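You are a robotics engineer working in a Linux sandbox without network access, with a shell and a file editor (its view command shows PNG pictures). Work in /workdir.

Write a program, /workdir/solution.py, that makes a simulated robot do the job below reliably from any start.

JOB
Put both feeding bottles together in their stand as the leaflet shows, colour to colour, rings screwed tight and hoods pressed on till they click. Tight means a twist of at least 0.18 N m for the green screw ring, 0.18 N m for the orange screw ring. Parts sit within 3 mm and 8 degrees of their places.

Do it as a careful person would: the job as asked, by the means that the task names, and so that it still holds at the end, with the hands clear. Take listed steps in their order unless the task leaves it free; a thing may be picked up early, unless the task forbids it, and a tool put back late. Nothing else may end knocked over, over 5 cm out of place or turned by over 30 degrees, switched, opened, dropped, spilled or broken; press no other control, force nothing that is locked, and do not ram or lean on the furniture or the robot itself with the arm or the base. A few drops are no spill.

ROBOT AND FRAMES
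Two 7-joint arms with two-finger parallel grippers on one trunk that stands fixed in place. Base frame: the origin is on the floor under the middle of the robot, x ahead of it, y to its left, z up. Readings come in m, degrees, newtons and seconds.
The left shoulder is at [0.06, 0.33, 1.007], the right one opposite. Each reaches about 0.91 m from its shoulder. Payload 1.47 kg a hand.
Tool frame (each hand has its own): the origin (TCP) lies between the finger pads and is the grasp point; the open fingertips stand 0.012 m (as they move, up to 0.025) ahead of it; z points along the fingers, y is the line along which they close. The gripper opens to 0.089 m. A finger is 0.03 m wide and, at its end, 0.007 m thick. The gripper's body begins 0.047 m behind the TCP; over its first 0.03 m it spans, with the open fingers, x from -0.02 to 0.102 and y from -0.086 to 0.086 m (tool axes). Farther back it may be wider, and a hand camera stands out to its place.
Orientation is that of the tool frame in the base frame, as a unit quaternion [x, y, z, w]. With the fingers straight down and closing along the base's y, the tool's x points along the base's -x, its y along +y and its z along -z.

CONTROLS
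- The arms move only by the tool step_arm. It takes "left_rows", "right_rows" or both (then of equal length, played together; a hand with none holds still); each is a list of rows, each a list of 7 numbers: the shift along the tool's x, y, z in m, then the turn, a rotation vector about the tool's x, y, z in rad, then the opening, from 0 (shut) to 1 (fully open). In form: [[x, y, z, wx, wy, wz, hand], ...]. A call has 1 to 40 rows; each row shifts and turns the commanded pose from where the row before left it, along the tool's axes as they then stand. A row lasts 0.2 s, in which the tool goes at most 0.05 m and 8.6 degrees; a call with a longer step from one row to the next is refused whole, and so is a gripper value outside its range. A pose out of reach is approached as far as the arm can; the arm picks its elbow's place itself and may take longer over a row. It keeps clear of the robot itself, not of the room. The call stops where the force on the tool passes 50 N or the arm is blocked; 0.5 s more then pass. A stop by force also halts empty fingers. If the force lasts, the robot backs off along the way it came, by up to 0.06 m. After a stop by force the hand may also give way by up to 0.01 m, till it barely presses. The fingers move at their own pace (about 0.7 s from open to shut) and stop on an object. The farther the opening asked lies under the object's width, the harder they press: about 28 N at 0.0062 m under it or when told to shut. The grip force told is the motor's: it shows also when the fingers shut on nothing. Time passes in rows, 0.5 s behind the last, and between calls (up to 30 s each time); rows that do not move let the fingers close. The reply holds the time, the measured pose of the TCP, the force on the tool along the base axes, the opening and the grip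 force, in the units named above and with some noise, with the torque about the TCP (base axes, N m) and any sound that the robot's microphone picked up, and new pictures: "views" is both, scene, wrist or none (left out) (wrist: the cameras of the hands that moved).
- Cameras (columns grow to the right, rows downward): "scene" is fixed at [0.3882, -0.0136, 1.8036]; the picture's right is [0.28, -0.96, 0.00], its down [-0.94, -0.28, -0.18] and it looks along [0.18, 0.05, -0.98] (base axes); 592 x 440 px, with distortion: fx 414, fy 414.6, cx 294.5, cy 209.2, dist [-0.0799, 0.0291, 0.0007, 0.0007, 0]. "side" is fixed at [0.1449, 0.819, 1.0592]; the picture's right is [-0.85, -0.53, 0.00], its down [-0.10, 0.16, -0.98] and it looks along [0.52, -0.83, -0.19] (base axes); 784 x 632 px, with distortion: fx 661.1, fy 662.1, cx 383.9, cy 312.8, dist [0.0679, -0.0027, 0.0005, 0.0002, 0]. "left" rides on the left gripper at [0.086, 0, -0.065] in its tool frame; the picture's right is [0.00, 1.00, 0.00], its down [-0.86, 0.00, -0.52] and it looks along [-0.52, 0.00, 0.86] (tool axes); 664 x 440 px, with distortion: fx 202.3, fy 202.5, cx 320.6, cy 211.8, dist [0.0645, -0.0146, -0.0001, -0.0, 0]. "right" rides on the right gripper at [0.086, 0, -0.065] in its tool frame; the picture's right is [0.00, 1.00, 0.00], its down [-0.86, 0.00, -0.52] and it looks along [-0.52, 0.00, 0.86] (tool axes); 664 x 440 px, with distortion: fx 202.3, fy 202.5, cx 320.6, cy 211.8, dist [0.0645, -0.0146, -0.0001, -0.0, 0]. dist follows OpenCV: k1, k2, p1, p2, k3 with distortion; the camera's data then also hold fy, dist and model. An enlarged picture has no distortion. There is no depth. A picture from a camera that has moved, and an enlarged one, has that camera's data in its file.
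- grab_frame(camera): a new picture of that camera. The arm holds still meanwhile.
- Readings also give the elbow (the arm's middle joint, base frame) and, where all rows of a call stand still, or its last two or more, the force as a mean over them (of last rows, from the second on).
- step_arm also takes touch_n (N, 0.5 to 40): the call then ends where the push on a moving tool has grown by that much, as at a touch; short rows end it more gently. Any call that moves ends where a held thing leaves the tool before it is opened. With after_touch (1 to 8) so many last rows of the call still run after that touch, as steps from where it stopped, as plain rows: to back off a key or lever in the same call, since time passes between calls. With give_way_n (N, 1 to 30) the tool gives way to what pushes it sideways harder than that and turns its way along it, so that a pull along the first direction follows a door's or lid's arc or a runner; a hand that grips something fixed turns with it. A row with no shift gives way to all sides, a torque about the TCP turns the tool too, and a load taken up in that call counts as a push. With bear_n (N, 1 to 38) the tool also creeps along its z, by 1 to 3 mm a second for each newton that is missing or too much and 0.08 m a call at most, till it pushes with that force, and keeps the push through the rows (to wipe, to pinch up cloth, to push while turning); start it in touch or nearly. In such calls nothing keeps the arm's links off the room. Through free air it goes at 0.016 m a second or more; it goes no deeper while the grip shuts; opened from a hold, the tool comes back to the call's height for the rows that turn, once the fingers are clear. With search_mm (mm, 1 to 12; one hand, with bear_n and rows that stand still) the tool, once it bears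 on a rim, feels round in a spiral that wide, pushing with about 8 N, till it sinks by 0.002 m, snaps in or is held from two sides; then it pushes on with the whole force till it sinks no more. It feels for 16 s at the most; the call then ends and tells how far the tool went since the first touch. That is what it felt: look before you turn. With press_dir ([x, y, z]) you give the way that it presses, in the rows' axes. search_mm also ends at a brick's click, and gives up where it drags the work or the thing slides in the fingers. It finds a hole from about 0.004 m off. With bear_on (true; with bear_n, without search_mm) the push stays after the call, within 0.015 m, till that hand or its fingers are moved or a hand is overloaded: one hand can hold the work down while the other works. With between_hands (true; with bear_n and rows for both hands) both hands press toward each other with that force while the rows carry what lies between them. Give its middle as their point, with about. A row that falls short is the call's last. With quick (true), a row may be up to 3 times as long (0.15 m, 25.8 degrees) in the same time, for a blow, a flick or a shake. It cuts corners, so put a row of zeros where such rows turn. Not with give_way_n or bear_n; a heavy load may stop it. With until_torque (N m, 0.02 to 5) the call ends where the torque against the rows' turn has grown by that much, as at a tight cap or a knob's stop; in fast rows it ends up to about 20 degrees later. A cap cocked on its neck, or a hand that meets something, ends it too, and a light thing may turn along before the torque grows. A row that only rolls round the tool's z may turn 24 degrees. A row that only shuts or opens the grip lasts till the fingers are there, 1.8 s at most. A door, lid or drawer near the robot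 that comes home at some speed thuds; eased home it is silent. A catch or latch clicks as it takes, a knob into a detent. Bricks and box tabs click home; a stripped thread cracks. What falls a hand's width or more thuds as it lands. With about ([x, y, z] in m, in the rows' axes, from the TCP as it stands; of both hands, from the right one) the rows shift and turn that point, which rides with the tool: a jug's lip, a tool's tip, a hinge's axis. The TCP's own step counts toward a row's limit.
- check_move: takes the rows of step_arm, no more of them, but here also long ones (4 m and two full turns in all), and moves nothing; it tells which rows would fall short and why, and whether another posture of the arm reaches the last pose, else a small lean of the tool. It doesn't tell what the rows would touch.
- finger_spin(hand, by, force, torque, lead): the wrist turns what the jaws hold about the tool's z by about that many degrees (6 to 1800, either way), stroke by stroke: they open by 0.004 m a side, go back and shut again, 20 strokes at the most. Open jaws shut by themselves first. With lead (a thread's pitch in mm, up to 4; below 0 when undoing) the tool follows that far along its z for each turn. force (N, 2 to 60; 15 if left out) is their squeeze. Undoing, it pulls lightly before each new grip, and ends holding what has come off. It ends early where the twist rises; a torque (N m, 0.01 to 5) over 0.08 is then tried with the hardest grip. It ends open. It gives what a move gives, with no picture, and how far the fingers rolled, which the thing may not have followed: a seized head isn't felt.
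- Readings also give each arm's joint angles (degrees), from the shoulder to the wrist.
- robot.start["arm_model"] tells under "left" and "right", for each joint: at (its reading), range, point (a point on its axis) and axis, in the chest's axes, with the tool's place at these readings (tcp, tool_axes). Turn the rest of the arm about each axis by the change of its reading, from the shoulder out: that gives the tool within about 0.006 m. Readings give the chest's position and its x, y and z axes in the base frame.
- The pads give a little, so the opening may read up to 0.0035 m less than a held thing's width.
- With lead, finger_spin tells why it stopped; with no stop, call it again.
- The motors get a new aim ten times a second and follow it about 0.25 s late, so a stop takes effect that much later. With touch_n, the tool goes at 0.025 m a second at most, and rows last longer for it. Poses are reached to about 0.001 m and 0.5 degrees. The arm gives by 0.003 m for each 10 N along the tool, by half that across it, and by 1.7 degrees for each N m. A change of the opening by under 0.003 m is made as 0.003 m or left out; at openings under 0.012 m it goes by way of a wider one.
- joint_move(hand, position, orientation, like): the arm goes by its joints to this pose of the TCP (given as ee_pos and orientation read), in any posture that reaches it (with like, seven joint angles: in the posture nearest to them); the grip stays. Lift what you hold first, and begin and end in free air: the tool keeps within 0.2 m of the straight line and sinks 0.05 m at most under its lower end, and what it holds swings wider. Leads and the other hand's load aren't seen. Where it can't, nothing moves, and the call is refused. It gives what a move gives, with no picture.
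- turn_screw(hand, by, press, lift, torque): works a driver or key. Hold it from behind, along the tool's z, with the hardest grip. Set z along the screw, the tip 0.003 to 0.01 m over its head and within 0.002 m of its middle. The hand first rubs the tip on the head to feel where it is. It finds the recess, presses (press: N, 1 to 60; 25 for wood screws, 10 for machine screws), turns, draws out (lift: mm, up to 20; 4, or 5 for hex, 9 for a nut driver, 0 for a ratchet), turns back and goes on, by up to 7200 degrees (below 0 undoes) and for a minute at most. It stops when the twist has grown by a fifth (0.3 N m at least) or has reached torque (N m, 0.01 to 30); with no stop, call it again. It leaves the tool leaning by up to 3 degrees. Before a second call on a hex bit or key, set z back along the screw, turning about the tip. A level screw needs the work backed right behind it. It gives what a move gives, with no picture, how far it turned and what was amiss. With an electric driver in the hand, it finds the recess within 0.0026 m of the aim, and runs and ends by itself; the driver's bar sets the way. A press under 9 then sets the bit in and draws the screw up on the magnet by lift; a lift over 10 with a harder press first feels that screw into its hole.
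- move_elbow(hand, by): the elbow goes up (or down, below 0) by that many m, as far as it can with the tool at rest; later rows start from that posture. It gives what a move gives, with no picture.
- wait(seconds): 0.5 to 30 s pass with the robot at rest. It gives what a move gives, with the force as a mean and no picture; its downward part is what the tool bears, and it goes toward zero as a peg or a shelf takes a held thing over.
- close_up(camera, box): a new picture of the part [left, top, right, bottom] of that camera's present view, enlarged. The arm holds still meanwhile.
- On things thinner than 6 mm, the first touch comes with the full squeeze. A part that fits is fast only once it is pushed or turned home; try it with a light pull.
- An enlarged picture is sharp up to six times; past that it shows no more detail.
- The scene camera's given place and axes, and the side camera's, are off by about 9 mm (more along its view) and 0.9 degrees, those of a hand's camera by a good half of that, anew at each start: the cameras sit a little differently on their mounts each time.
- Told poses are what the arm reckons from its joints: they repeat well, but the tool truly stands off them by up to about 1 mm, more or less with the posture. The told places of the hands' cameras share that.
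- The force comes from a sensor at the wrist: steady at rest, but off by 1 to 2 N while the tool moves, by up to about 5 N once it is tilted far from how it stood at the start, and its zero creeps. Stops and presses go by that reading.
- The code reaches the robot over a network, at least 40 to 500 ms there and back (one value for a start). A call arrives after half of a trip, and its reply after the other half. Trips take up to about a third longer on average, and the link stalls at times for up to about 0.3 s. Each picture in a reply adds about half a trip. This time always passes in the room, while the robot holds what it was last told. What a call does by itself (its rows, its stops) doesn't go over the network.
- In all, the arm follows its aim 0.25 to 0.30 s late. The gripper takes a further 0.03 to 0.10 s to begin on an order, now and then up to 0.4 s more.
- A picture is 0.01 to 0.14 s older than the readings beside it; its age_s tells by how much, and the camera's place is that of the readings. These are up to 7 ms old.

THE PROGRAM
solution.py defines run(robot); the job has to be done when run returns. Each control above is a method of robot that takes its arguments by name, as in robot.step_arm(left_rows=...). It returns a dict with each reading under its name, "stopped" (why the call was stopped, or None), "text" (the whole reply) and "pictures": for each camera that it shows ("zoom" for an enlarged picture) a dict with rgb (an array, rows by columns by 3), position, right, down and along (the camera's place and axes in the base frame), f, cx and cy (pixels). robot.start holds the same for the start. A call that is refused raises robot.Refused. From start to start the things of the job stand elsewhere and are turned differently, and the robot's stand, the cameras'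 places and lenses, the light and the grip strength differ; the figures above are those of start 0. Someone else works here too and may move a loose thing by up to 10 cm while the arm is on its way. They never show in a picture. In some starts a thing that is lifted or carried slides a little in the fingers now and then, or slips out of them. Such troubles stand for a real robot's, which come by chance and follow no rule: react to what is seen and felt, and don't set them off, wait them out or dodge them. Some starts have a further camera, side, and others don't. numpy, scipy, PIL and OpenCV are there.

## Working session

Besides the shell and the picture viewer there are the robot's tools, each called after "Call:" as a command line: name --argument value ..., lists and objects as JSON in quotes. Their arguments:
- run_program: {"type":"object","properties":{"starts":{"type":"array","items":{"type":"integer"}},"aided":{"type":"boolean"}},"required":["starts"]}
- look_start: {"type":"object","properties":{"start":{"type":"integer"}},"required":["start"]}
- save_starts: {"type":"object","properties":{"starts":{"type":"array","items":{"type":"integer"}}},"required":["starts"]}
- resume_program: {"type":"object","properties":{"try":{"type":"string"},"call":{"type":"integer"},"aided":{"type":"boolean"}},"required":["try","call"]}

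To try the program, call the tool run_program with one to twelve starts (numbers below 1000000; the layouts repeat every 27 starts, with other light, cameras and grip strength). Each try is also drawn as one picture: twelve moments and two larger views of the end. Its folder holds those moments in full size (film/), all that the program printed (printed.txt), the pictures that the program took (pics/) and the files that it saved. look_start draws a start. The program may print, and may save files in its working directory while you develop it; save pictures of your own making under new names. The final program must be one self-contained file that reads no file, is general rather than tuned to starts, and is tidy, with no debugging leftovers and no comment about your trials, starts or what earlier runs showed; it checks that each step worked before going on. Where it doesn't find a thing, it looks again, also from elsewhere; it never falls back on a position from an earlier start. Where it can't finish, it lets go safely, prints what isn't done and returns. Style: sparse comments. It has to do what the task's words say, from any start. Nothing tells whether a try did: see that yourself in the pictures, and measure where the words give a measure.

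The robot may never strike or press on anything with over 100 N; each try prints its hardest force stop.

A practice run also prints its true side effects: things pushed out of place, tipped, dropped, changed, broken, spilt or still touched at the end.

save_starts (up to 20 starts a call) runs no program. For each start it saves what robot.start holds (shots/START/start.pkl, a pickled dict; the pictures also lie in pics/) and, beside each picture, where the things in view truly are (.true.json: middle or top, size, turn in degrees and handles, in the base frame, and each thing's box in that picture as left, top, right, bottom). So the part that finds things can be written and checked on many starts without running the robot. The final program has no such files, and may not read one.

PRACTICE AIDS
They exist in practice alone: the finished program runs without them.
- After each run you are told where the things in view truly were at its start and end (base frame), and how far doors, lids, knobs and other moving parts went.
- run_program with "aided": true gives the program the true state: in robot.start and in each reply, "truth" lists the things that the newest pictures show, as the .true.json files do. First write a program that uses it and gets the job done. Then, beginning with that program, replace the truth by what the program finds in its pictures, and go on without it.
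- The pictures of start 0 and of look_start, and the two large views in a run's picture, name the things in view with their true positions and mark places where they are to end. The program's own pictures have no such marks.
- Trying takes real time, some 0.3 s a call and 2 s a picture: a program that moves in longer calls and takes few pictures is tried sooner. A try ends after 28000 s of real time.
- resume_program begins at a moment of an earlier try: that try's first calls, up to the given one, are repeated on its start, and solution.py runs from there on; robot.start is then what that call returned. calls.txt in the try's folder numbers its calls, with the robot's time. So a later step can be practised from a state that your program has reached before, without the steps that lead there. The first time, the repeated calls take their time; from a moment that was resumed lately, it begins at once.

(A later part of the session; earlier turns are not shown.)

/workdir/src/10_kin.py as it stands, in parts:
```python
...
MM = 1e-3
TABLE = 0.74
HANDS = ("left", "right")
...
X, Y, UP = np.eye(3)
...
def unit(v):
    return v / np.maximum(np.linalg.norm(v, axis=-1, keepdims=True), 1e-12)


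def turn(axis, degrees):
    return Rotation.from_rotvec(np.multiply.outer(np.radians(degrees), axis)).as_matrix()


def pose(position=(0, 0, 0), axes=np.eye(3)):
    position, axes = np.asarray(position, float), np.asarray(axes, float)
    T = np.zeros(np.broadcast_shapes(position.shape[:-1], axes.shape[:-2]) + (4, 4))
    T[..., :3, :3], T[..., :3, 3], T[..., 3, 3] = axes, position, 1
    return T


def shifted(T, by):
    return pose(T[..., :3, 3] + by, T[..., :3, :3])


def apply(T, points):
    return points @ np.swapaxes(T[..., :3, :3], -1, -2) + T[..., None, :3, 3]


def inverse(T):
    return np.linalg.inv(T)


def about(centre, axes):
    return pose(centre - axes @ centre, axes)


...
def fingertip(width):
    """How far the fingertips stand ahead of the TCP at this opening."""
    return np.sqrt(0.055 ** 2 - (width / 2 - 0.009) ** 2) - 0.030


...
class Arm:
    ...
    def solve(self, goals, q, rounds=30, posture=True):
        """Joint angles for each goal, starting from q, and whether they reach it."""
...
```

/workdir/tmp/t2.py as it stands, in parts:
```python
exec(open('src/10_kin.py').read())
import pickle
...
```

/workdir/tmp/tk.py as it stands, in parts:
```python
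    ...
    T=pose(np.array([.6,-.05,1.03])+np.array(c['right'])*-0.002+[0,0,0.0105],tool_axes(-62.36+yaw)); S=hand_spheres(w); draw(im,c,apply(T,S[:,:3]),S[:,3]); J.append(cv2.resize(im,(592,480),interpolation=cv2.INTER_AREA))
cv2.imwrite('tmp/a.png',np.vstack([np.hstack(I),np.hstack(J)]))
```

```bash
cd /workdir
cat > src/20_shapes.py <<'E'


# ---------------------------------------------------------------- shapes and things

def sample(image, uv):
    """Bilinear lookup at any array of (column, row) places."""
    flat = uv.reshape(-1, 2).astype(np.float32)
    padded = np.zeros((len(flat) // 256 + 1, 256, 2), np.float32)
    padded.reshape(-1, 2)[:len(flat)] = flat
    found = cv2.remap(image, padded, None, cv2.INTER_LINEAR, borderMode=cv2.BORDER_REPLICATE)
    return found.reshape(-1, *image.shape[2:])[:len(flat)].reshape(uv.shape[:-1] + image.shape[2:])


class Lathe:
    """A solid of revolution about z. The profile's rows are r, z in mm and the paint from there on."""

    CELL, BORDER = 0.5 * MM, 0.03

    def __init__(self, *profile):
        self.paints = np.array([row[2] for row in itertools.accumulate(
            profile, lambda last, row: row if len(row) == 3 else (*row, last[2]))])
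        self.starts = np.array([row[:2] for row in profile]) * MM
        self.steps = np.roll(self.starts, -1, 0) - self.starts
        self.normals = unit(self.steps[:, ::-1] * (1, -1))
        self.radius, self.height = self.starts.max(0)
        self.reach = np.hypot(self.radius, self.height / 2)
        self.real = self.starts[:, 0] + self.steps[:, 0] / 2 > 0
        r, z = np.meshgrid(np.arange(0, self.radius + self.BORDER, self.CELL),
                           np.arange(-self.BORDER, self.height + self.BORDER, self.CELL))
        offset = np.stack([r, z], -1)[..., None, :] - self.starts
        share = np.clip(np.sum(offset * self.steps, -1) / np.sum(self.steps ** 2, -1), 0, 1)
        gaps = np.where(self.real, np.linalg.norm(offset - share[..., None] * self.steps, axis=-1), 1)
        level = (offset[..., 1] < 0) != (offset[..., 1] < self.steps[:, 1])
        behind = np.sum(offset * self.normals, -1) * self.steps[:, 1] < 0
        inside = np.sum(level & behind & self.real, -1) % 2
        self.field = (gaps.min(-1) * (1 - 2 * inside)).astype(np.float32)
        self.nearest = gaps.argmin(-1)

    def cells(self, points):
        return np.stack([np.hypot(points[..., 0], points[..., 1]), points[..., 2] + self.BORDER], -1) / self.CELL

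    def distance(self, points):
        cells = self.cells(points)
        within = np.clip(cells, 0, np.array(self.field.shape[::-1]) - 1)
        return sample(self.field, within) + 0.7 * self.CELL * np.linalg.norm(cells - within, axis=-1)

    def paint(self, points):
        r, z = np.rint(self.cells(points)).astype(int).T
        return self.paints[self.nearest[z, r]]

    def outline(self, eye):
        """Points on the rims and flanks that show as edges from the eye: place, tangent, outward side, paint."""
        def spun(rz, azimuth):
            r, z, azimuth = np.broadcast_arrays(rz[..., 0], rz[..., 1], azimuth)
            return np.stack([r * np.cos(azimuth), r * np.sin(azimuth), z], -1).reshape(-1, 3)

        found = []
        for i in np.flatnonzero(self.real):
            start, step, normal = self.starts[i], self.steps[i], self.normals[i]
            graze = (start @ normal - normal[1] * eye[2]) / (normal[0] * np.hypot(*eye[:2]) + 1e-12)
            count = int(np.linalg.norm(step) / (2.5 * MM))
            if abs(graze) < 1 and count and normal[0] > 0:
                places = start + step * (np.arange(count)[:, None] + 0.5) / count
                azimuth = np.arctan2(eye[1], eye[0]) + np.arccos(graze) * np.array([[-1], [1]])
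                found.append((spun(places, azimuth), spun(step + 0 * places, azimuth),
                              spun(normal + 0 * places, azimuth), [self.paints[i]] * (2 * count)))
            azimuth = np.arange(0, 2 * np.pi, 2.5 * MM / max(start[0], MM))
            rim, before = spun(start, azimuth), self.normals[i - 1]
            faces = [np.sum(spun(n, azimuth) * (eye - rim), 1) > 0 for n in (before, normal)]
            if before[0] * normal[1] - before[1] * normal[0] > 0.05 and start[0] > 0:
                edge, side = faces[0] != faces[1], before + normal
                paint = np.where(faces[0], self.paints[i - 1], self.paints[i])
            else:
                edge = faces[0] & faces[1] & ({self.paints[i - 1], self.paints[i]} == {"own", "white"})
                side, paint = step * (1 if self.paints[i] == "white" else -1), np.full(len(rim), "own")
            found.append((rim[edge], np.cross(UP, rim)[edge], spun(side, azimuth)[edge], paint[edge]))
        return [np.concatenate(column) for column in zip(*found)]


class Blocks:
    """A union of boxes; the rows are their middles and sizes in mm."""

    def __init__(self, *rows):
        rows = np.array(rows) * MM
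        self.middles, self.halves = rows[:, :3], rows[:, 3:] / 2
        corner = (np.abs(self.middles) + self.halves).max(0)
        self.radius, self.height = np.hypot(*corner[:2]), corner[2]
        self.reach = np.hypot(self.radius, self.height / 2)

    def distance(self, points):
        beyond = np.abs(points[..., None, :] - self.middles) - self.halves
        return (np.linalg.norm(np.maximum(beyond, 0), axis=-1) + np.minimum(beyond.max(-1), 0)).min(-1)

    def paint(self, points):
        return np.full(len(points), "white")


SHAPES = {
    "bottle": Lathe((0, 0, "own"), (25.5, 0), (27, 2), (27, 10.5, "white"), (27, 80.5, "own"), (27, 91.5, "white"),
                    (24, 99), (19.5, 103), (19.5, 110), (20.5, 110.1), (20.5, 118), (17.5, 118), (17.5, 3), (0, 3)),
    "vent tube": Lathe((0, 0, "own"), (3.5, 0), (3.5, 44), (16, 54), (16, 59), (20.5, 59), (20.5, 62), (10, 62),
                       (10, 75), (0, 75)),
    "teat": Lathe((14, 0, "own"), (20, 0), (20, 2), (15.5, 2), (15.5, 16.5), (12.5, 23), (5.3, 29), (5.3, 34),
                  (6.3, 37), (3.5, 42), (0, 42), (0, 24), (14, 15)),
    "screw ring": Lathe((21, 0, "own"), (26, 0), (27.3, 1.5), (27.3, 13), (24, 14), (24, 20), (23, 21),
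                        (16.3, 21, "dark"), (16.3, 18), (21, 18)),
    "hood": Lathe((24.6, 0, "own"), (27.4, 0), (27.4, 29), (22, 44), (17, 50), (0, 50), (0, 48), (16, 48), (24.6, 29)),
    "socket": Lathe((0, 0, "white"), (34, 0), (34, 8, "own"), (32.5, 34), (29.5, 34), (28, 10, "white"), (0, 10)),
    "plate": Blocks((0, 0, 4, 180, 88, 8)),
    "rack": Blocks((0, 0, 2, 132, 72, 4), (0, 0, 67, 120, 50, 4), (-58, 0, 34, 4, 50, 68), (58, 0, 34, 4, 50, 68)),
}


class Thing:
    def __init__(self, kind, colour, T=None):
        self.kind, self.colour, self.shape, self.pose = kind, colour, SHAPES[kind], T

    def __str__(self):
        return f"{self.colour} {self.kind}"

    @property
    def foot(self):
        return self.pose[:3, 3]

    @property
    def axis(self):
        return self.pose[:3, 2]

    @property
    def middle(self):
        return self.foot + self.axis * self.shape.height / 2

    def at(self, T):
        return Thing(self.kind, self.colour, T)

    def distance(self, points):
        return self.shape.distance((points - self.foot) @ self.pose[:3, :3])

    def outline(self, view):
        points, tangents, sides, paints = self.shape.outline((view.eye - self.foot) @ self.pose[:3, :3])
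        axes = self.pose[:3, :3].T
        return apply(self.pose, points), tangents @ axes, sides @ axes, np.where(paints == "own", self.colour, paints)


def gap_to(things, points, within):
    """Distance from the points to the nearest of the things, told only up to `within`."""
    gap = np.array(np.broadcast_to(within, points.shape[:-1]), float)
    for thing in things:
        near = np.sum((points - thing.middle) ** 2, -1) < (thing.shape.reach + within) ** 2
        if near.any():
            gap[near] = np.minimum(gap[near], thing.distance(points[near]))
    return gap
E
cat > tmp/fing.py <<'E'
exec(open('src/10_kin.py').read()); exec(open('src/20_shapes.py').read())
import pickle
np.set_printoptions(precision=2,suppress=True,linewidth=200)
MOUNT=pose((0.0863,0,-0.065),turn(Y,-31.13)@turn(UP,90))
print(MOUNT)
def edges(p,width):
    a,t2,dz,b,c,y0,fx,fy,fz,bx,bz,dz2=p; w=width/2/MM; tip=fingertip(width)/MM
    seg=[((a,3.0,dz),(a,5.5,dz),3),((a,t2,-2),(a,t2,-14),10),((11,y0,-c),(-11,y0,-c),14),((-b,y0,-5),(-b,y0,-27),14),((fx,fy,-fz-2),(fx,fy,-22),8),((fx,fy-2.5,-fz),(fx,fy-.8,-fz),2)]
    P=[];Tn=[];S=[];K=[]
    for s in (1,-1):
        for k,(A,B,n) in enumerate(seg):
            pts=(np.linspace(A,B,n)+(0,w,tip+(dz2 if width<.05 else 0)))*(1,s,1); P.append(pts); Tn.append(np.tile(pts[-1]-pts[0],(n,1))); S.append(pts-np.array((0,s*(w+4),tip-15))); K+=[k]*n
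    pts=np.linspace((bx,-20,bz),(bx,20,bz),16); P.append(pts); Tn.append(np.tile(Y,(16,1))); S.append(np.tile(UP,(16,1))); K+=[6]*16
    return np.vstack(P)*MM,unit(np.vstack(Tn)),np.vstack(S),np.array(K)
def proj(c,M,P):
    l=(P-M[:3,3])@M[:3,:3]; return np.array([c['cx'],c['cy']])+c['f']*l[...,:2]/l[...,2:]
p0=np.array([16,6.5,0,15,1,0,8,13.5,8.5,25,-47,0.])
if __name__=='__main__':
    I=[]
    for s in (54,55,56):
        log,st=pickle.load(open(f'runs/019_start{s}/survey.pkl','rb'))
        E=[e for e in log if e['tag']=='fingers' and e['hand']=='left']
        G=np.array(list(itertools.product(*[np.arange(-10,10.1,1)]*3)))*MM; score=0
        for e in E:
            c=e['pic']; g=cv2.GaussianBlur(np.log(c['rgb'].astype('f4').max(2)+10),(0,0),2)
            P,T,S,K=edges(p0,e['opening']); N=unit(np.cross(T,P-MOUNT[:3,3])); N*=np.sign(np.sum(N*S,1))[:,None]; P=P[K<6];N=N[K<6]
            score=score+np.clip(sample(g,proj(c,MOUNT,G[:,None]+P+N*MM))-sample(g,proj(c,MOUNT,G[:,None]+P-N*MM)),-.5,.5).mean(1)
        d=G[score.argmax()]; print(s,d/MM,score.max())
        row=[]
        for e in E:
            c=e['pic']; im=(255*(c['rgb'][...,::-1]/255)**.55).astype('u1').copy(); im=cv2.resize(im,None,fx=1.4,fy=1.4)
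            for u in proj(c,MOUNT,edges(p0,e['opening'])[0]+d): cv2.circle(im,tuple(np.rint((u+.5)*1.4-.5).astype(int).tolist()),1,(0,0,255),-1)
            row.append(im[:500])
        I.append(np.hstack(row))
    cv2.imwrite('tmp/a.png',np.vstack(I[1:]))
E
python tmp/fing.py
```

```text
[[ 0.   -0.86 -0.52  0.09]
 [ 1.    0.    0.    0.  ]
 [ 0.   -0.52  0.86 -0.07]
 [ 0.    0.    0.    1.  ]]
54 [ 1. -4. -3.] 0.76546013
55 [ 4.  2. -7.] 0.894012
56 [-2.  1.  8.] 0.55384046
```

View /workdir/tmp/a.png

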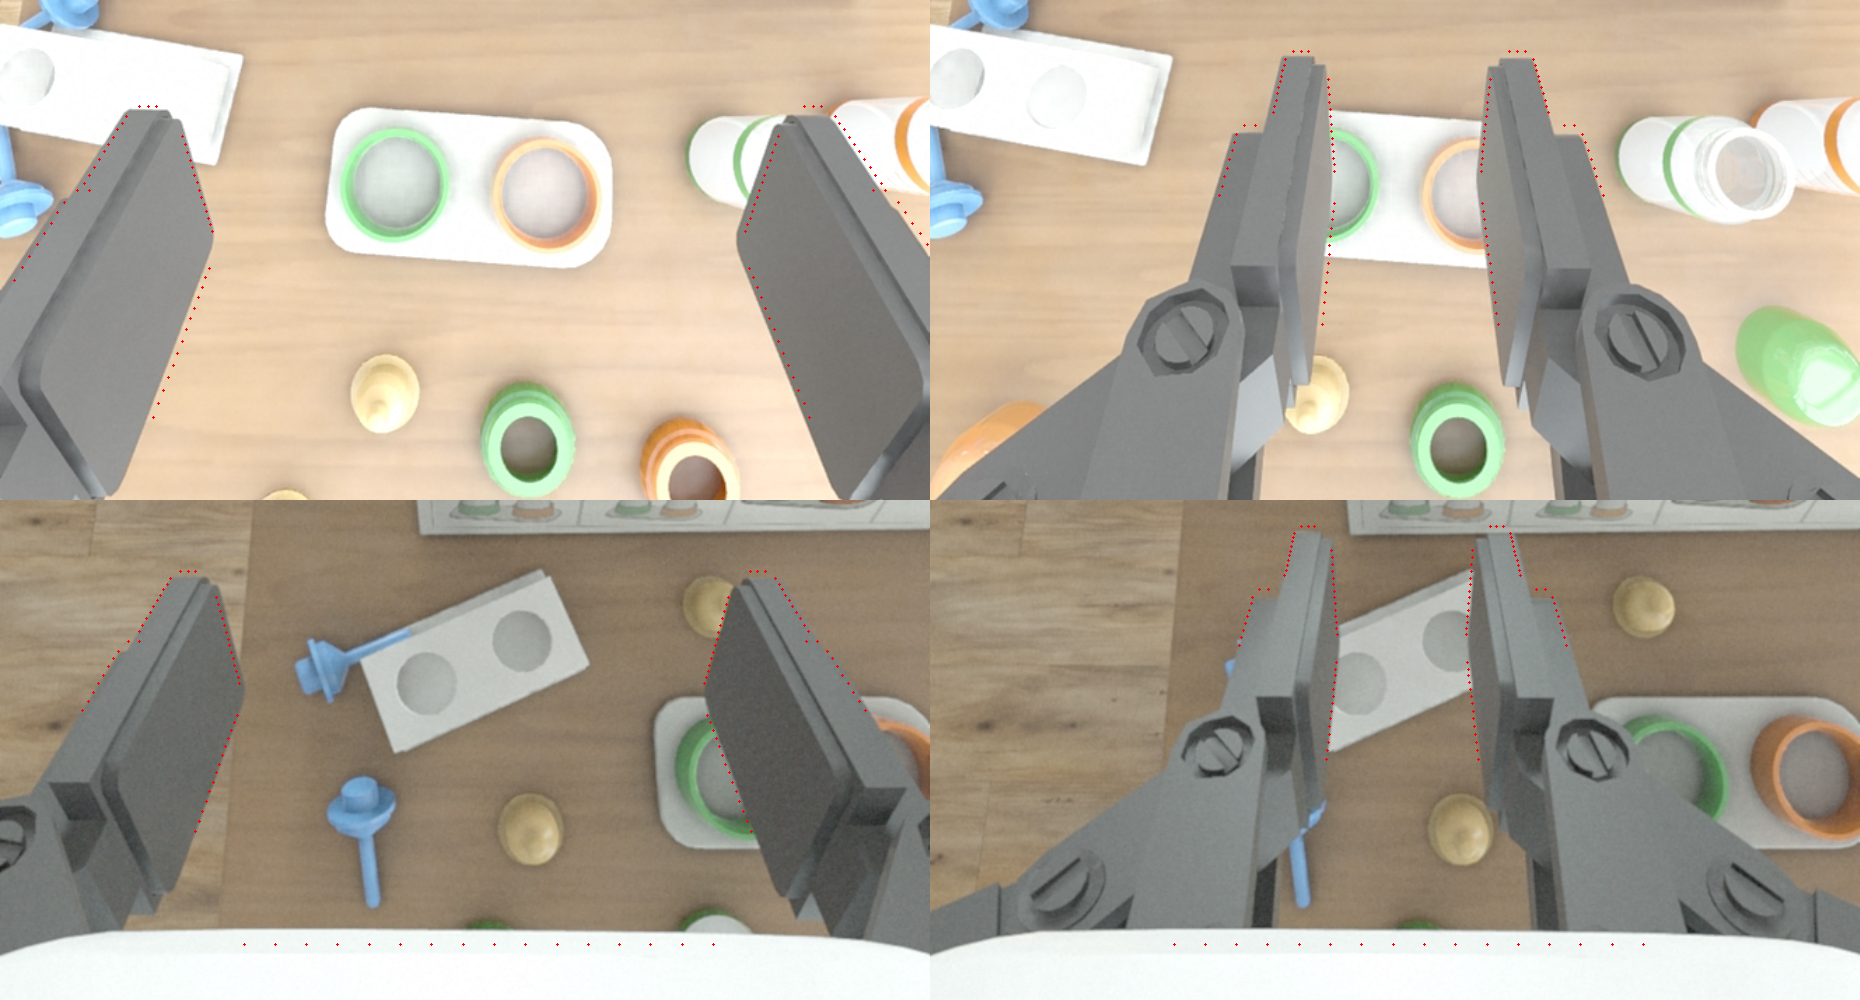

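```bash
cd /workdir; cat > tmp/fing2.py <<'E'
__name__='x'; exec(open('tmp/fing.py').read())
def measure(c,M,P,N,span):
    img=c['_g']; px=np.linalg.norm(proj(c,M,P+N*MM)-proj(c,M,P),axis=1)
    K=int(max(3,span*px.mean()/0.7)); s=np.arange(-K-1,K+2)*0.7/px[:,None]*MM
    prof=sample(img,proj(c,M,P[:,None]+s[...,None]*N[:,None]))
    g=np.linalg.norm(prof[:,2:]-prof[:,:-2],axis=-1); s=s[:,1:-1]
    k=np.clip(g.argmax(1),1,g.shape[1]-2); i=np.arange(len(P)); a,b,d=g[i,k-1],g[i,k],g[i,k+1]
    off=s[i,k]+np.clip(.5*(a-d)/np.minimum(a-2*b+d,-1e-6),-1,1)*(s[:,1]-s[:,0])
    uv=proj(c,M,P); ok=(uv>4).all(1)&(uv<(660,436)).all(1)&(b>=a)&(b>=d)
    return off,b*ok
def mv(M,x): return about(np.array([0,0,0.]),Rotation.from_rotvec(x[3:]).as_matrix())@shifted(M,0)+np.pad(x[:3,None],((0,1),(3,0)))
cams=[]
for s in range(54,66):
    log,st=pickle.load(open(f'runs/019_start{s}/survey.pkl','rb'))
    for h in HANDS:
        E=[e for e in log if e['tag']=='fingers' and e['hand']==h]
        G=np.array(list(itertools.product(*[np.arange(-14,14.1,1)]*3)))*MM; score=0
        for e in E:
            c=e['pic']; c['_g']=cv2.GaussianBlur(c['rgb'].astype('f4'),(0,0),1); g=cv2.GaussianBlur(np.log(c['rgb'].astype('f4').max(2)+10),(0,0),2)
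            P,T,S,K=edges(p0,e['opening']); N=unit(np.cross(T,P-MOUNT[:3,3])); N*=np.sign(np.sum(N*S,1))[:,None]; P=P[K<6][::2];N=N[K<6][::2]
            score=score+np.clip(sample(g,proj(c,MOUNT,G[:,None]+P+N*MM))-sample(g,proj(c,MOUNT,G[:,None]+P-N*MM)),-.5,.5).mean(1)
        cams.append(dict(s=s,h=h,E=E,M=shifted(MOUNT,-G[score.argmax()])))
p=p0.copy(); n=len(p); sp=np.array([1,1,1,1,1,.3,1,1,1,3,3,.5])
def dev(M): return np.r_[M[:3,3]-MOUNT[:3,3],Rotation.from_matrix(M[:3,:3]@MOUNT[:3,:3].T).as_rotvec()]
def finger_rows(cam,p,span):
    M=cam['M']; R=[]
    for e in cam['E']:
        P,T,S,K=edges(p,e['opening']); N=unit(np.cross(T,P-M[:3,3])); N*=np.sign(np.sum(N*S,1))[:,None]
        off,g=measure(e['pic'],M,P,N,span)
        Jp=np.array([np.sum((edges(p+np.eye(n)[j]*.1,e['opening'])[0]-P)*N,1)/.1 for j in range(n)]).T
        R.append((off,g,np.c_[-N,-np.cross(P-M[:3,3],N)],Jp,K))
    return [np.concatenate(x) for x in zip(*R)]
sc=np.array([3.5*MM]*3+[np.radians(.35)]*3)
for span in (2.5,2,1.5,1,1,.7,.5,.5):
    H=np.zeros((n+6*len(cams),)*2); b=np.zeros(len(H)); H[:n,:n]+=np.diag(1/sp**2); b[:n]+=(p0-p)/sp**2; res=[]
    for i,cam in enumerate(cams):
        off,g,Jc,Jp,K=finger_rows(cam,p,span); w=np.clip(g/8,0,1)**2/(1+(off/(span*MM*.4))**2)/(0.15*MM)**2
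        ix=np.r_[:n,n+6*i:n+6*i+6]; J=np.c_[Jp,Jc]; H[np.ix_(ix,ix)]+=J.T@(w[:,None]*J); b[ix]+=J.T@(w*off)
        H[ix[n:],ix[n:]]+=1/sc**2; b[ix[n:]]-=dev(cam['M'])/sc**2; res.append(np.c_[off,K][g>6])
    x=np.linalg.solve(H,b); p+=x[:n]
    for i,cam in enumerate(cams):
        d=x[n+6*i:n+6*i+6]; cam['M']=pose(cam['M'][:3,3]+d[:3],Rotation.from_rotvec(d[3:]).as_matrix()@cam['M'][:3,:3])
    r=np.vstack(res); print(span,p,[round(np.median(np.abs(r[r[:,1]==k,0]))*1e3,2) for k in range(7)])
D=np.array([dev(c['M']) for c in cams])*([1e3]*3+[57.3]*3); print(D.mean(0),D.std(0)); print(D[:8])
pickle.dump((p,{(c['s'],c['h']):c['M'] for c in cams}),open('tmp/mounts.pkl','wb'))
E
time python tmp/fing2.py
```

```text
[[ 0.   -0.86 -0.52  0.09]
 [ 1.    0.    0.    0.  ]
 [ 0.   -0.52  0.86 -0.07]
 [ 0.    0.    0.    1.  ]]
2.5 [ 15.52   7.    -0.58  15.28  -0.37   0.07   7.1   14.09   8.51  37.08 -51.    -0.33] [np.float64(0.61), np.float64(0.51), np.float64(0.48), np.float64(0.31), np.float64(0.43), np.float64(1.07), np.float64(0.46)]
2 [ 15.35   7.02  -0.59  15.36  -0.55   0.07   7.07  14.07   9.02  40.41 -51.92  -0.23] [np.float64(0.14), np.float64(0.05), np.float64(0.08), np.float64(0.05), np.float64(0.06), np.float64(0.59), np.float64(0.19)]
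1.5 [ 15.28   7.03  -0.55  15.36  -0.63   0.08   7.11  14.04   9.32  41.25 -52.12  -0.12] [np.float64(0.08), np.float64(0.04), np.float64(0.06), np.float64(0.04), np.float64(0.05), np.float64(0.29), np.float64(0.05)]
1 [ 15.26   7.03  -0.51  15.36  -0.66   0.08   7.13  14.01   9.43  41.74 -52.26  -0.06] [np.float64(0.06), np.float64(0.04), np.float64(0.05), np.float64(0.04), np.float64(0.05), np.float64(0.12), np.float64(0.04)]
1 [ 15.26   7.03  -0.51  15.36  -0.67   0.08   7.14  14.01   9.45  41.76 -52.26  -0.04] [np.float64(0.05), np.float64(0.03), np.float64(0.04), np.float64(0.04), np.float64(0.04), np.float64(0.08), np.float64(0.04)]
0.7 [ 15.27   7.03  -0.49  15.34  -0.68   0.08   7.16  14.01   9.47  41.41 -52.13  -0.02] [np.float64(0.05), np.float64(0.03), np.float64(0.04), np.float64(0.04), np.float64(0.04), np.float64(0.07), np.float64(0.04)]
0.5 [ 15.28   7.02  -0.49  15.33  -0.68   0.08   7.17  14.01   9.48  41.03 -51.98  -0.01] [np.float64(0.05), np.float64(0.03), np.float64(0.04), np.float64(0.04), np.float64(0.04), np.float64(0.08), np.float64(0.04)]
0.5 [ 15.28   7.02  -0.49  15.33  -0.68   0.08   7.17  14.01   9.49  41.03 -51.98  -0.  ] [np.float64(0.05), np.float64(0.03), np.float64(0.03), np.float64(0.04), np.float64(0.04), np.float64(0.07), np.float64(0.04)]
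[ 0.05  0.19  0.18  0.03  0.01 -0.03] [4.16 2.14 3.97 0.31 0.46 0.31]
[[-0.96  3.41  3.48 -0.21 -0.36 -0.09]
 [ 4.71  2.49  4.69 -0.07  0.06 -0.  ]
 [-4.26 -2.06  6.98  0.14  0.11 -0.5 ]
 [-0.31  4.17  1.55  0.73  0.28 -0.17]
 [ 1.71 -0.51 -6.91  0.39 -0.13  0.16]
 [ 2.68  1.69 -6.19 -0.47  0.79 -0.21]
 [ 1.68 -0.54 -5.25  0.22  0.1  -0.32]
 [-3.01  3.53  5.4   0.05  0.26 -0.17]]
real	0m7.601s
user	0m7.251s
sys	0m0.876s
```

```bash
cd /workdir
sed -i 's/(16.3, 21, "dark")/(16.3, 21)/' src/20_shapes.py
cat > tmp/col.py <<'E'
exec(open('src/10_kin.py').read()); exec(open('src/20_shapes.py').read())
import pickle
np.set_printoptions(precision=2,suppress=True,linewidth=200)
MOUNT=pose((0.0863,0,-0.065),turn(Y,-31.13)@turn(UP,90))
_,mounts=pickle.load(open('tmp/mounts.pkl','rb'))
def proj(c,M,P):
    l=(P-M[:3,3])@M[:3,:3]; return np.array([c['cx'],c['cy']])+c['f']*l[...,:2]/l[...,2:]
def truth_things(tr):
    out=[]
    for t in tr:
        n=t['name']; c=np.array(t['centre']); f=np.r_[c[:2],t['foot_top_z'][0]]
        col=n.split()[0]
        if 'feeding' in n: out.append(Thing('bottle',col,pose(f)))
        elif 'screw ring' in n: out.append(Thing('screw ring',col,pose(f)))
        elif 'hood' in n: out.append(Thing('hood',col,pose(f)))
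        elif n=='teat': out.append(Thing('teat','tan',pose(f)))
        elif n=='vent tube': out.append(Thing('vent tube','blue',pose(c-UP*.0375)))
        elif n=='drip rack': out.append(Thing('rack','white',pose(f,turn(UP,t['yaw']))))
        elif n=='bottle stand':
            R=turn(UP,t['yaw']); out+=[Thing('socket','green',pose(f-.045*R[:,0])),Thing('socket','orange',pose(f+.045*R[:,0])),Thing('plate','white',pose(f,R))]
    return out
def alltruth(log,st):
    seen={}
    for tr in [st['truth']]+[e['truth'] for e in log]:
        for t in tr or []: seen[(t['name'],tuple(np.round(t['centre'],2)))]=t
    return list(seen.values())
if __name__=='__main__':
  D={}
  for s in range(54,66):
    log,st=pickle.load(open(f'runs/019_start{s}/survey.pkl','rb')); tr=alltruth(log,st); things=truth_things(tr)
    for e in log:
        if e['tag']!='survey': continue
        c=e['pic']; M=pose(c['position'],np.column_stack([c['right'],c['down'],c['along']]))@inverse(MOUNT)@mounts[s,e['hand']]
        img=cv2.GaussianBlur(c['rgb'].astype('f4'),(0,0),1); eye=M[:3,3]
        solid=[t for t in things if t.kind!='vent tube']
        g=np.stack(np.meshgrid(np.arange(.35,.8,.003),np.arange(-.3,.42,.003),[TABLE]),-1).reshape(-1,3)
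        uv=proj(c,M,g); ok=(uv>4).all(1)&(uv<(660,370)).all(1); g=g[ok]
        pts=g[:,None]+(eye-g)[:,None]/(eye[2]-TABLE)*np.arange(.125,0,-.002)[:,None]
        d=np.array([t.distance(pts) if np.any(np.linalg.norm(g[:,:2]-t.foot[:2],axis=1)<.15) else np.ones(pts.shape[:2]) for t in solid]); dm=d.min(0)
        hit=(dm<0.0003).any(1); first=(dm<0.0003).argmax(1); who=d[:,np.arange(len(g)),first].argmin(0)
        lab=np.full(len(g),'',dtype='U24')
        for i,t in enumerate(solid):
            m=hit&(who==i)
            if m.any():
                p=t.shape.paint((pts[m,first[m]]-t.foot)@t.pose[:3,:3]); lab[m]=np.where(p=='own',t.colour+' '+t.kind,'white '+t.kind)
        xs=[t.foot for t in things]; lo=np.min(xs,0); hi=np.max(xs,0)
        far=(dm.min(1)>.004)&(g[:,0]>lo[0])&(g[:,1]<hi[1]-.02)&(g[:,0]<.7)
        for t in things:
            if t.kind=='vent tube':
                far&=np.linalg.norm(g[:,:2]-t.foot[:2],axis=1)>.06
        lab[far]='wood'
        px=sample(img,proj(c,M,g)); wood=np.median(px[lab=='wood'],0) if (lab=='wood').sum()>50 else None
        if wood is None: continue
        blue=img[(img[...,2]>1.35*img[...,0])&(img[...,2]>70)]
        for l in set(lab)-{''}: D.setdefault(l,[]).append((s,e['hand'],px[lab==l],wood))
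        if len(blue): D.setdefault('blue',[]).append((s,e['hand'],blue,wood))
  pickle.dump(D,open('tmp/col.pkl','wb'))
E
time python tmp/col.py; cat > tmp/col2.py <<'E'
import pickle,numpy as np,cv2
D=pickle.load(open('tmp/col.pkl','rb')); rng=np.random.default_rng(0)
for s in range(54,66): print(s,[np.round(w).astype(int).tolist() for t,h,p,w in D['wood'] if t==s])
cols={'wood':(40,70,110),'tan teat':(0,220,220),'orange hood':(180,105,255),'orange screw ring':(0,0,255),'orange socket':(0,100,255),'green hood':(120,255,120),'green screw ring':(0,140,0),'white bottle':(255,255,255),'white rack':(170,170,170),'blue':(255,120,0)}
def plot(fn,xr,yr):
    im=np.zeros((700,700,3),'u1'); P=[];C=[]
    for l,c in cols.items():
        a=np.vstack([fn(p[rng.integers(len(p),size=(300 if l=='wood' else 40))],w) for _,_,p,w in D[l]]); P.append(a); C.append(np.tile(c,(len(a),1)))
    P=np.vstack(P);C=np.vstack(C);o=rng.permutation(len(P)); P=P[o];C=C[o]
    u=((P[:,0]-xr[0])/(xr[1]-xr[0])*700).astype(int); v=((yr[1]-P[:,1])/(yr[1]-yr[0])*700).astype(int); ok=(u>=0)&(u<700)&(v>=0)&(v<700); im[v[ok],u[ok]]=C[ok]
    for k in range(1,10): 
        cv2.putText(im,'%.2f'%(xr[0]+k*(xr[1]-xr[0])/10),(k*70-15,695),0,.4,(255,255,255)); cv2.putText(im,'%.2f'%(yr[1]-k*(yr[1]-yr[0])/10),(0,k*70+4),0,.4,(255,255,255))
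    return im
L=lambda p:np.log(p+8)
def a(p,w): l=L(p); return np.c_[l[:,0]-l[:,1],l[:,1]-l[:,2]]
def b(p,w): l=L(p)-L(w); return np.c_[l[:,0]-l[:,1],l[:,1]-l[:,2]]
def c(p,w): l=L(p)-L(w); return np.c_[l[:,1]-l[:,2]-(l[:,0]-l[:,1]),l[:,1]]
cv2.imwrite('tmp/a.png',np.hstack([plot(a,(-1,1),(-.8,1.2)),plot(b,(-1.2,.8),(-1,1)),plot(c,(-1,1),(-1,1.5))]))
E
python tmp/col2.py
```

```text
54 [[142, 108, 76], [135, 105, 77], [123, 90, 59], [131, 94, 60], [157, 122, 87], [115, 87, 58], [155, 115, 77], [171, 131, 88]]
55 [[166, 131, 99], [191, 159, 125], [210, 169, 125], [173, 136, 97], [168, 130, 99], [182, 142, 107], [220, 168, 121], [199, 152, 109]]
56 [[130, 104, 78], [146, 120, 92], [139, 111, 81], [148, 115, 83], [119, 96, 70], [105, 83, 58], [121, 95, 66], [124, 98, 69]]
57 [[147, 118, 90], [154, 123, 95], [147, 113, 82], [132, 101, 72], [140, 108, 82], [137, 104, 76], [151, 113, 79], [136, 102, 72]]
58 [[139, 111, 87], [148, 123, 101], [152, 123, 97], [146, 116, 89], [148, 116, 92], [138, 109, 85], [161, 126, 96], [151, 118, 92]]
59 [[153, 129, 105], [140, 121, 100], [139, 114, 88], [129, 104, 77], [153, 122, 95], [172, 137, 105], [151, 118, 84], [148, 115, 85]]
60 [[139, 113, 89], [168, 141, 113], [166, 136, 107], [153, 123, 94], [148, 117, 88], [173, 136, 101], [178, 140, 102], [179, 141, 104]]
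61 [[173, 137, 111], [173, 140, 115], [183, 143, 112], [183, 141, 108], [140, 105, 80], [160, 119, 87], [169, 127, 91], [153, 115, 84]]
62 [[145, 112, 88], [179, 145, 117], [214, 169, 131], [162, 124, 92], [158, 118, 88], [138, 101, 74], [177, 131, 92], [164, 122, 86]]
63 [[143, 106, 79], [157, 123, 95], [158, 116, 85], [134, 96, 68], [133, 101, 75], [138, 104, 79], [137, 100, 70], [130, 95, 68]]
64 [[153, 131, 107], [168, 145, 123], [153, 125, 95], [157, 126, 95], [160, 136, 112], [162, 135, 108], [156, 125, 94], [170, 138, 105]]
65 [[158, 134, 110], [153, 134, 113], [142, 119, 93], [165, 136, 103], [133, 106, 83], [143, 112, 86], [165, 129, 94], [165, 130, 96]]
real	1m54.505s
user	1m40.063s
sys	0m17.447s
```

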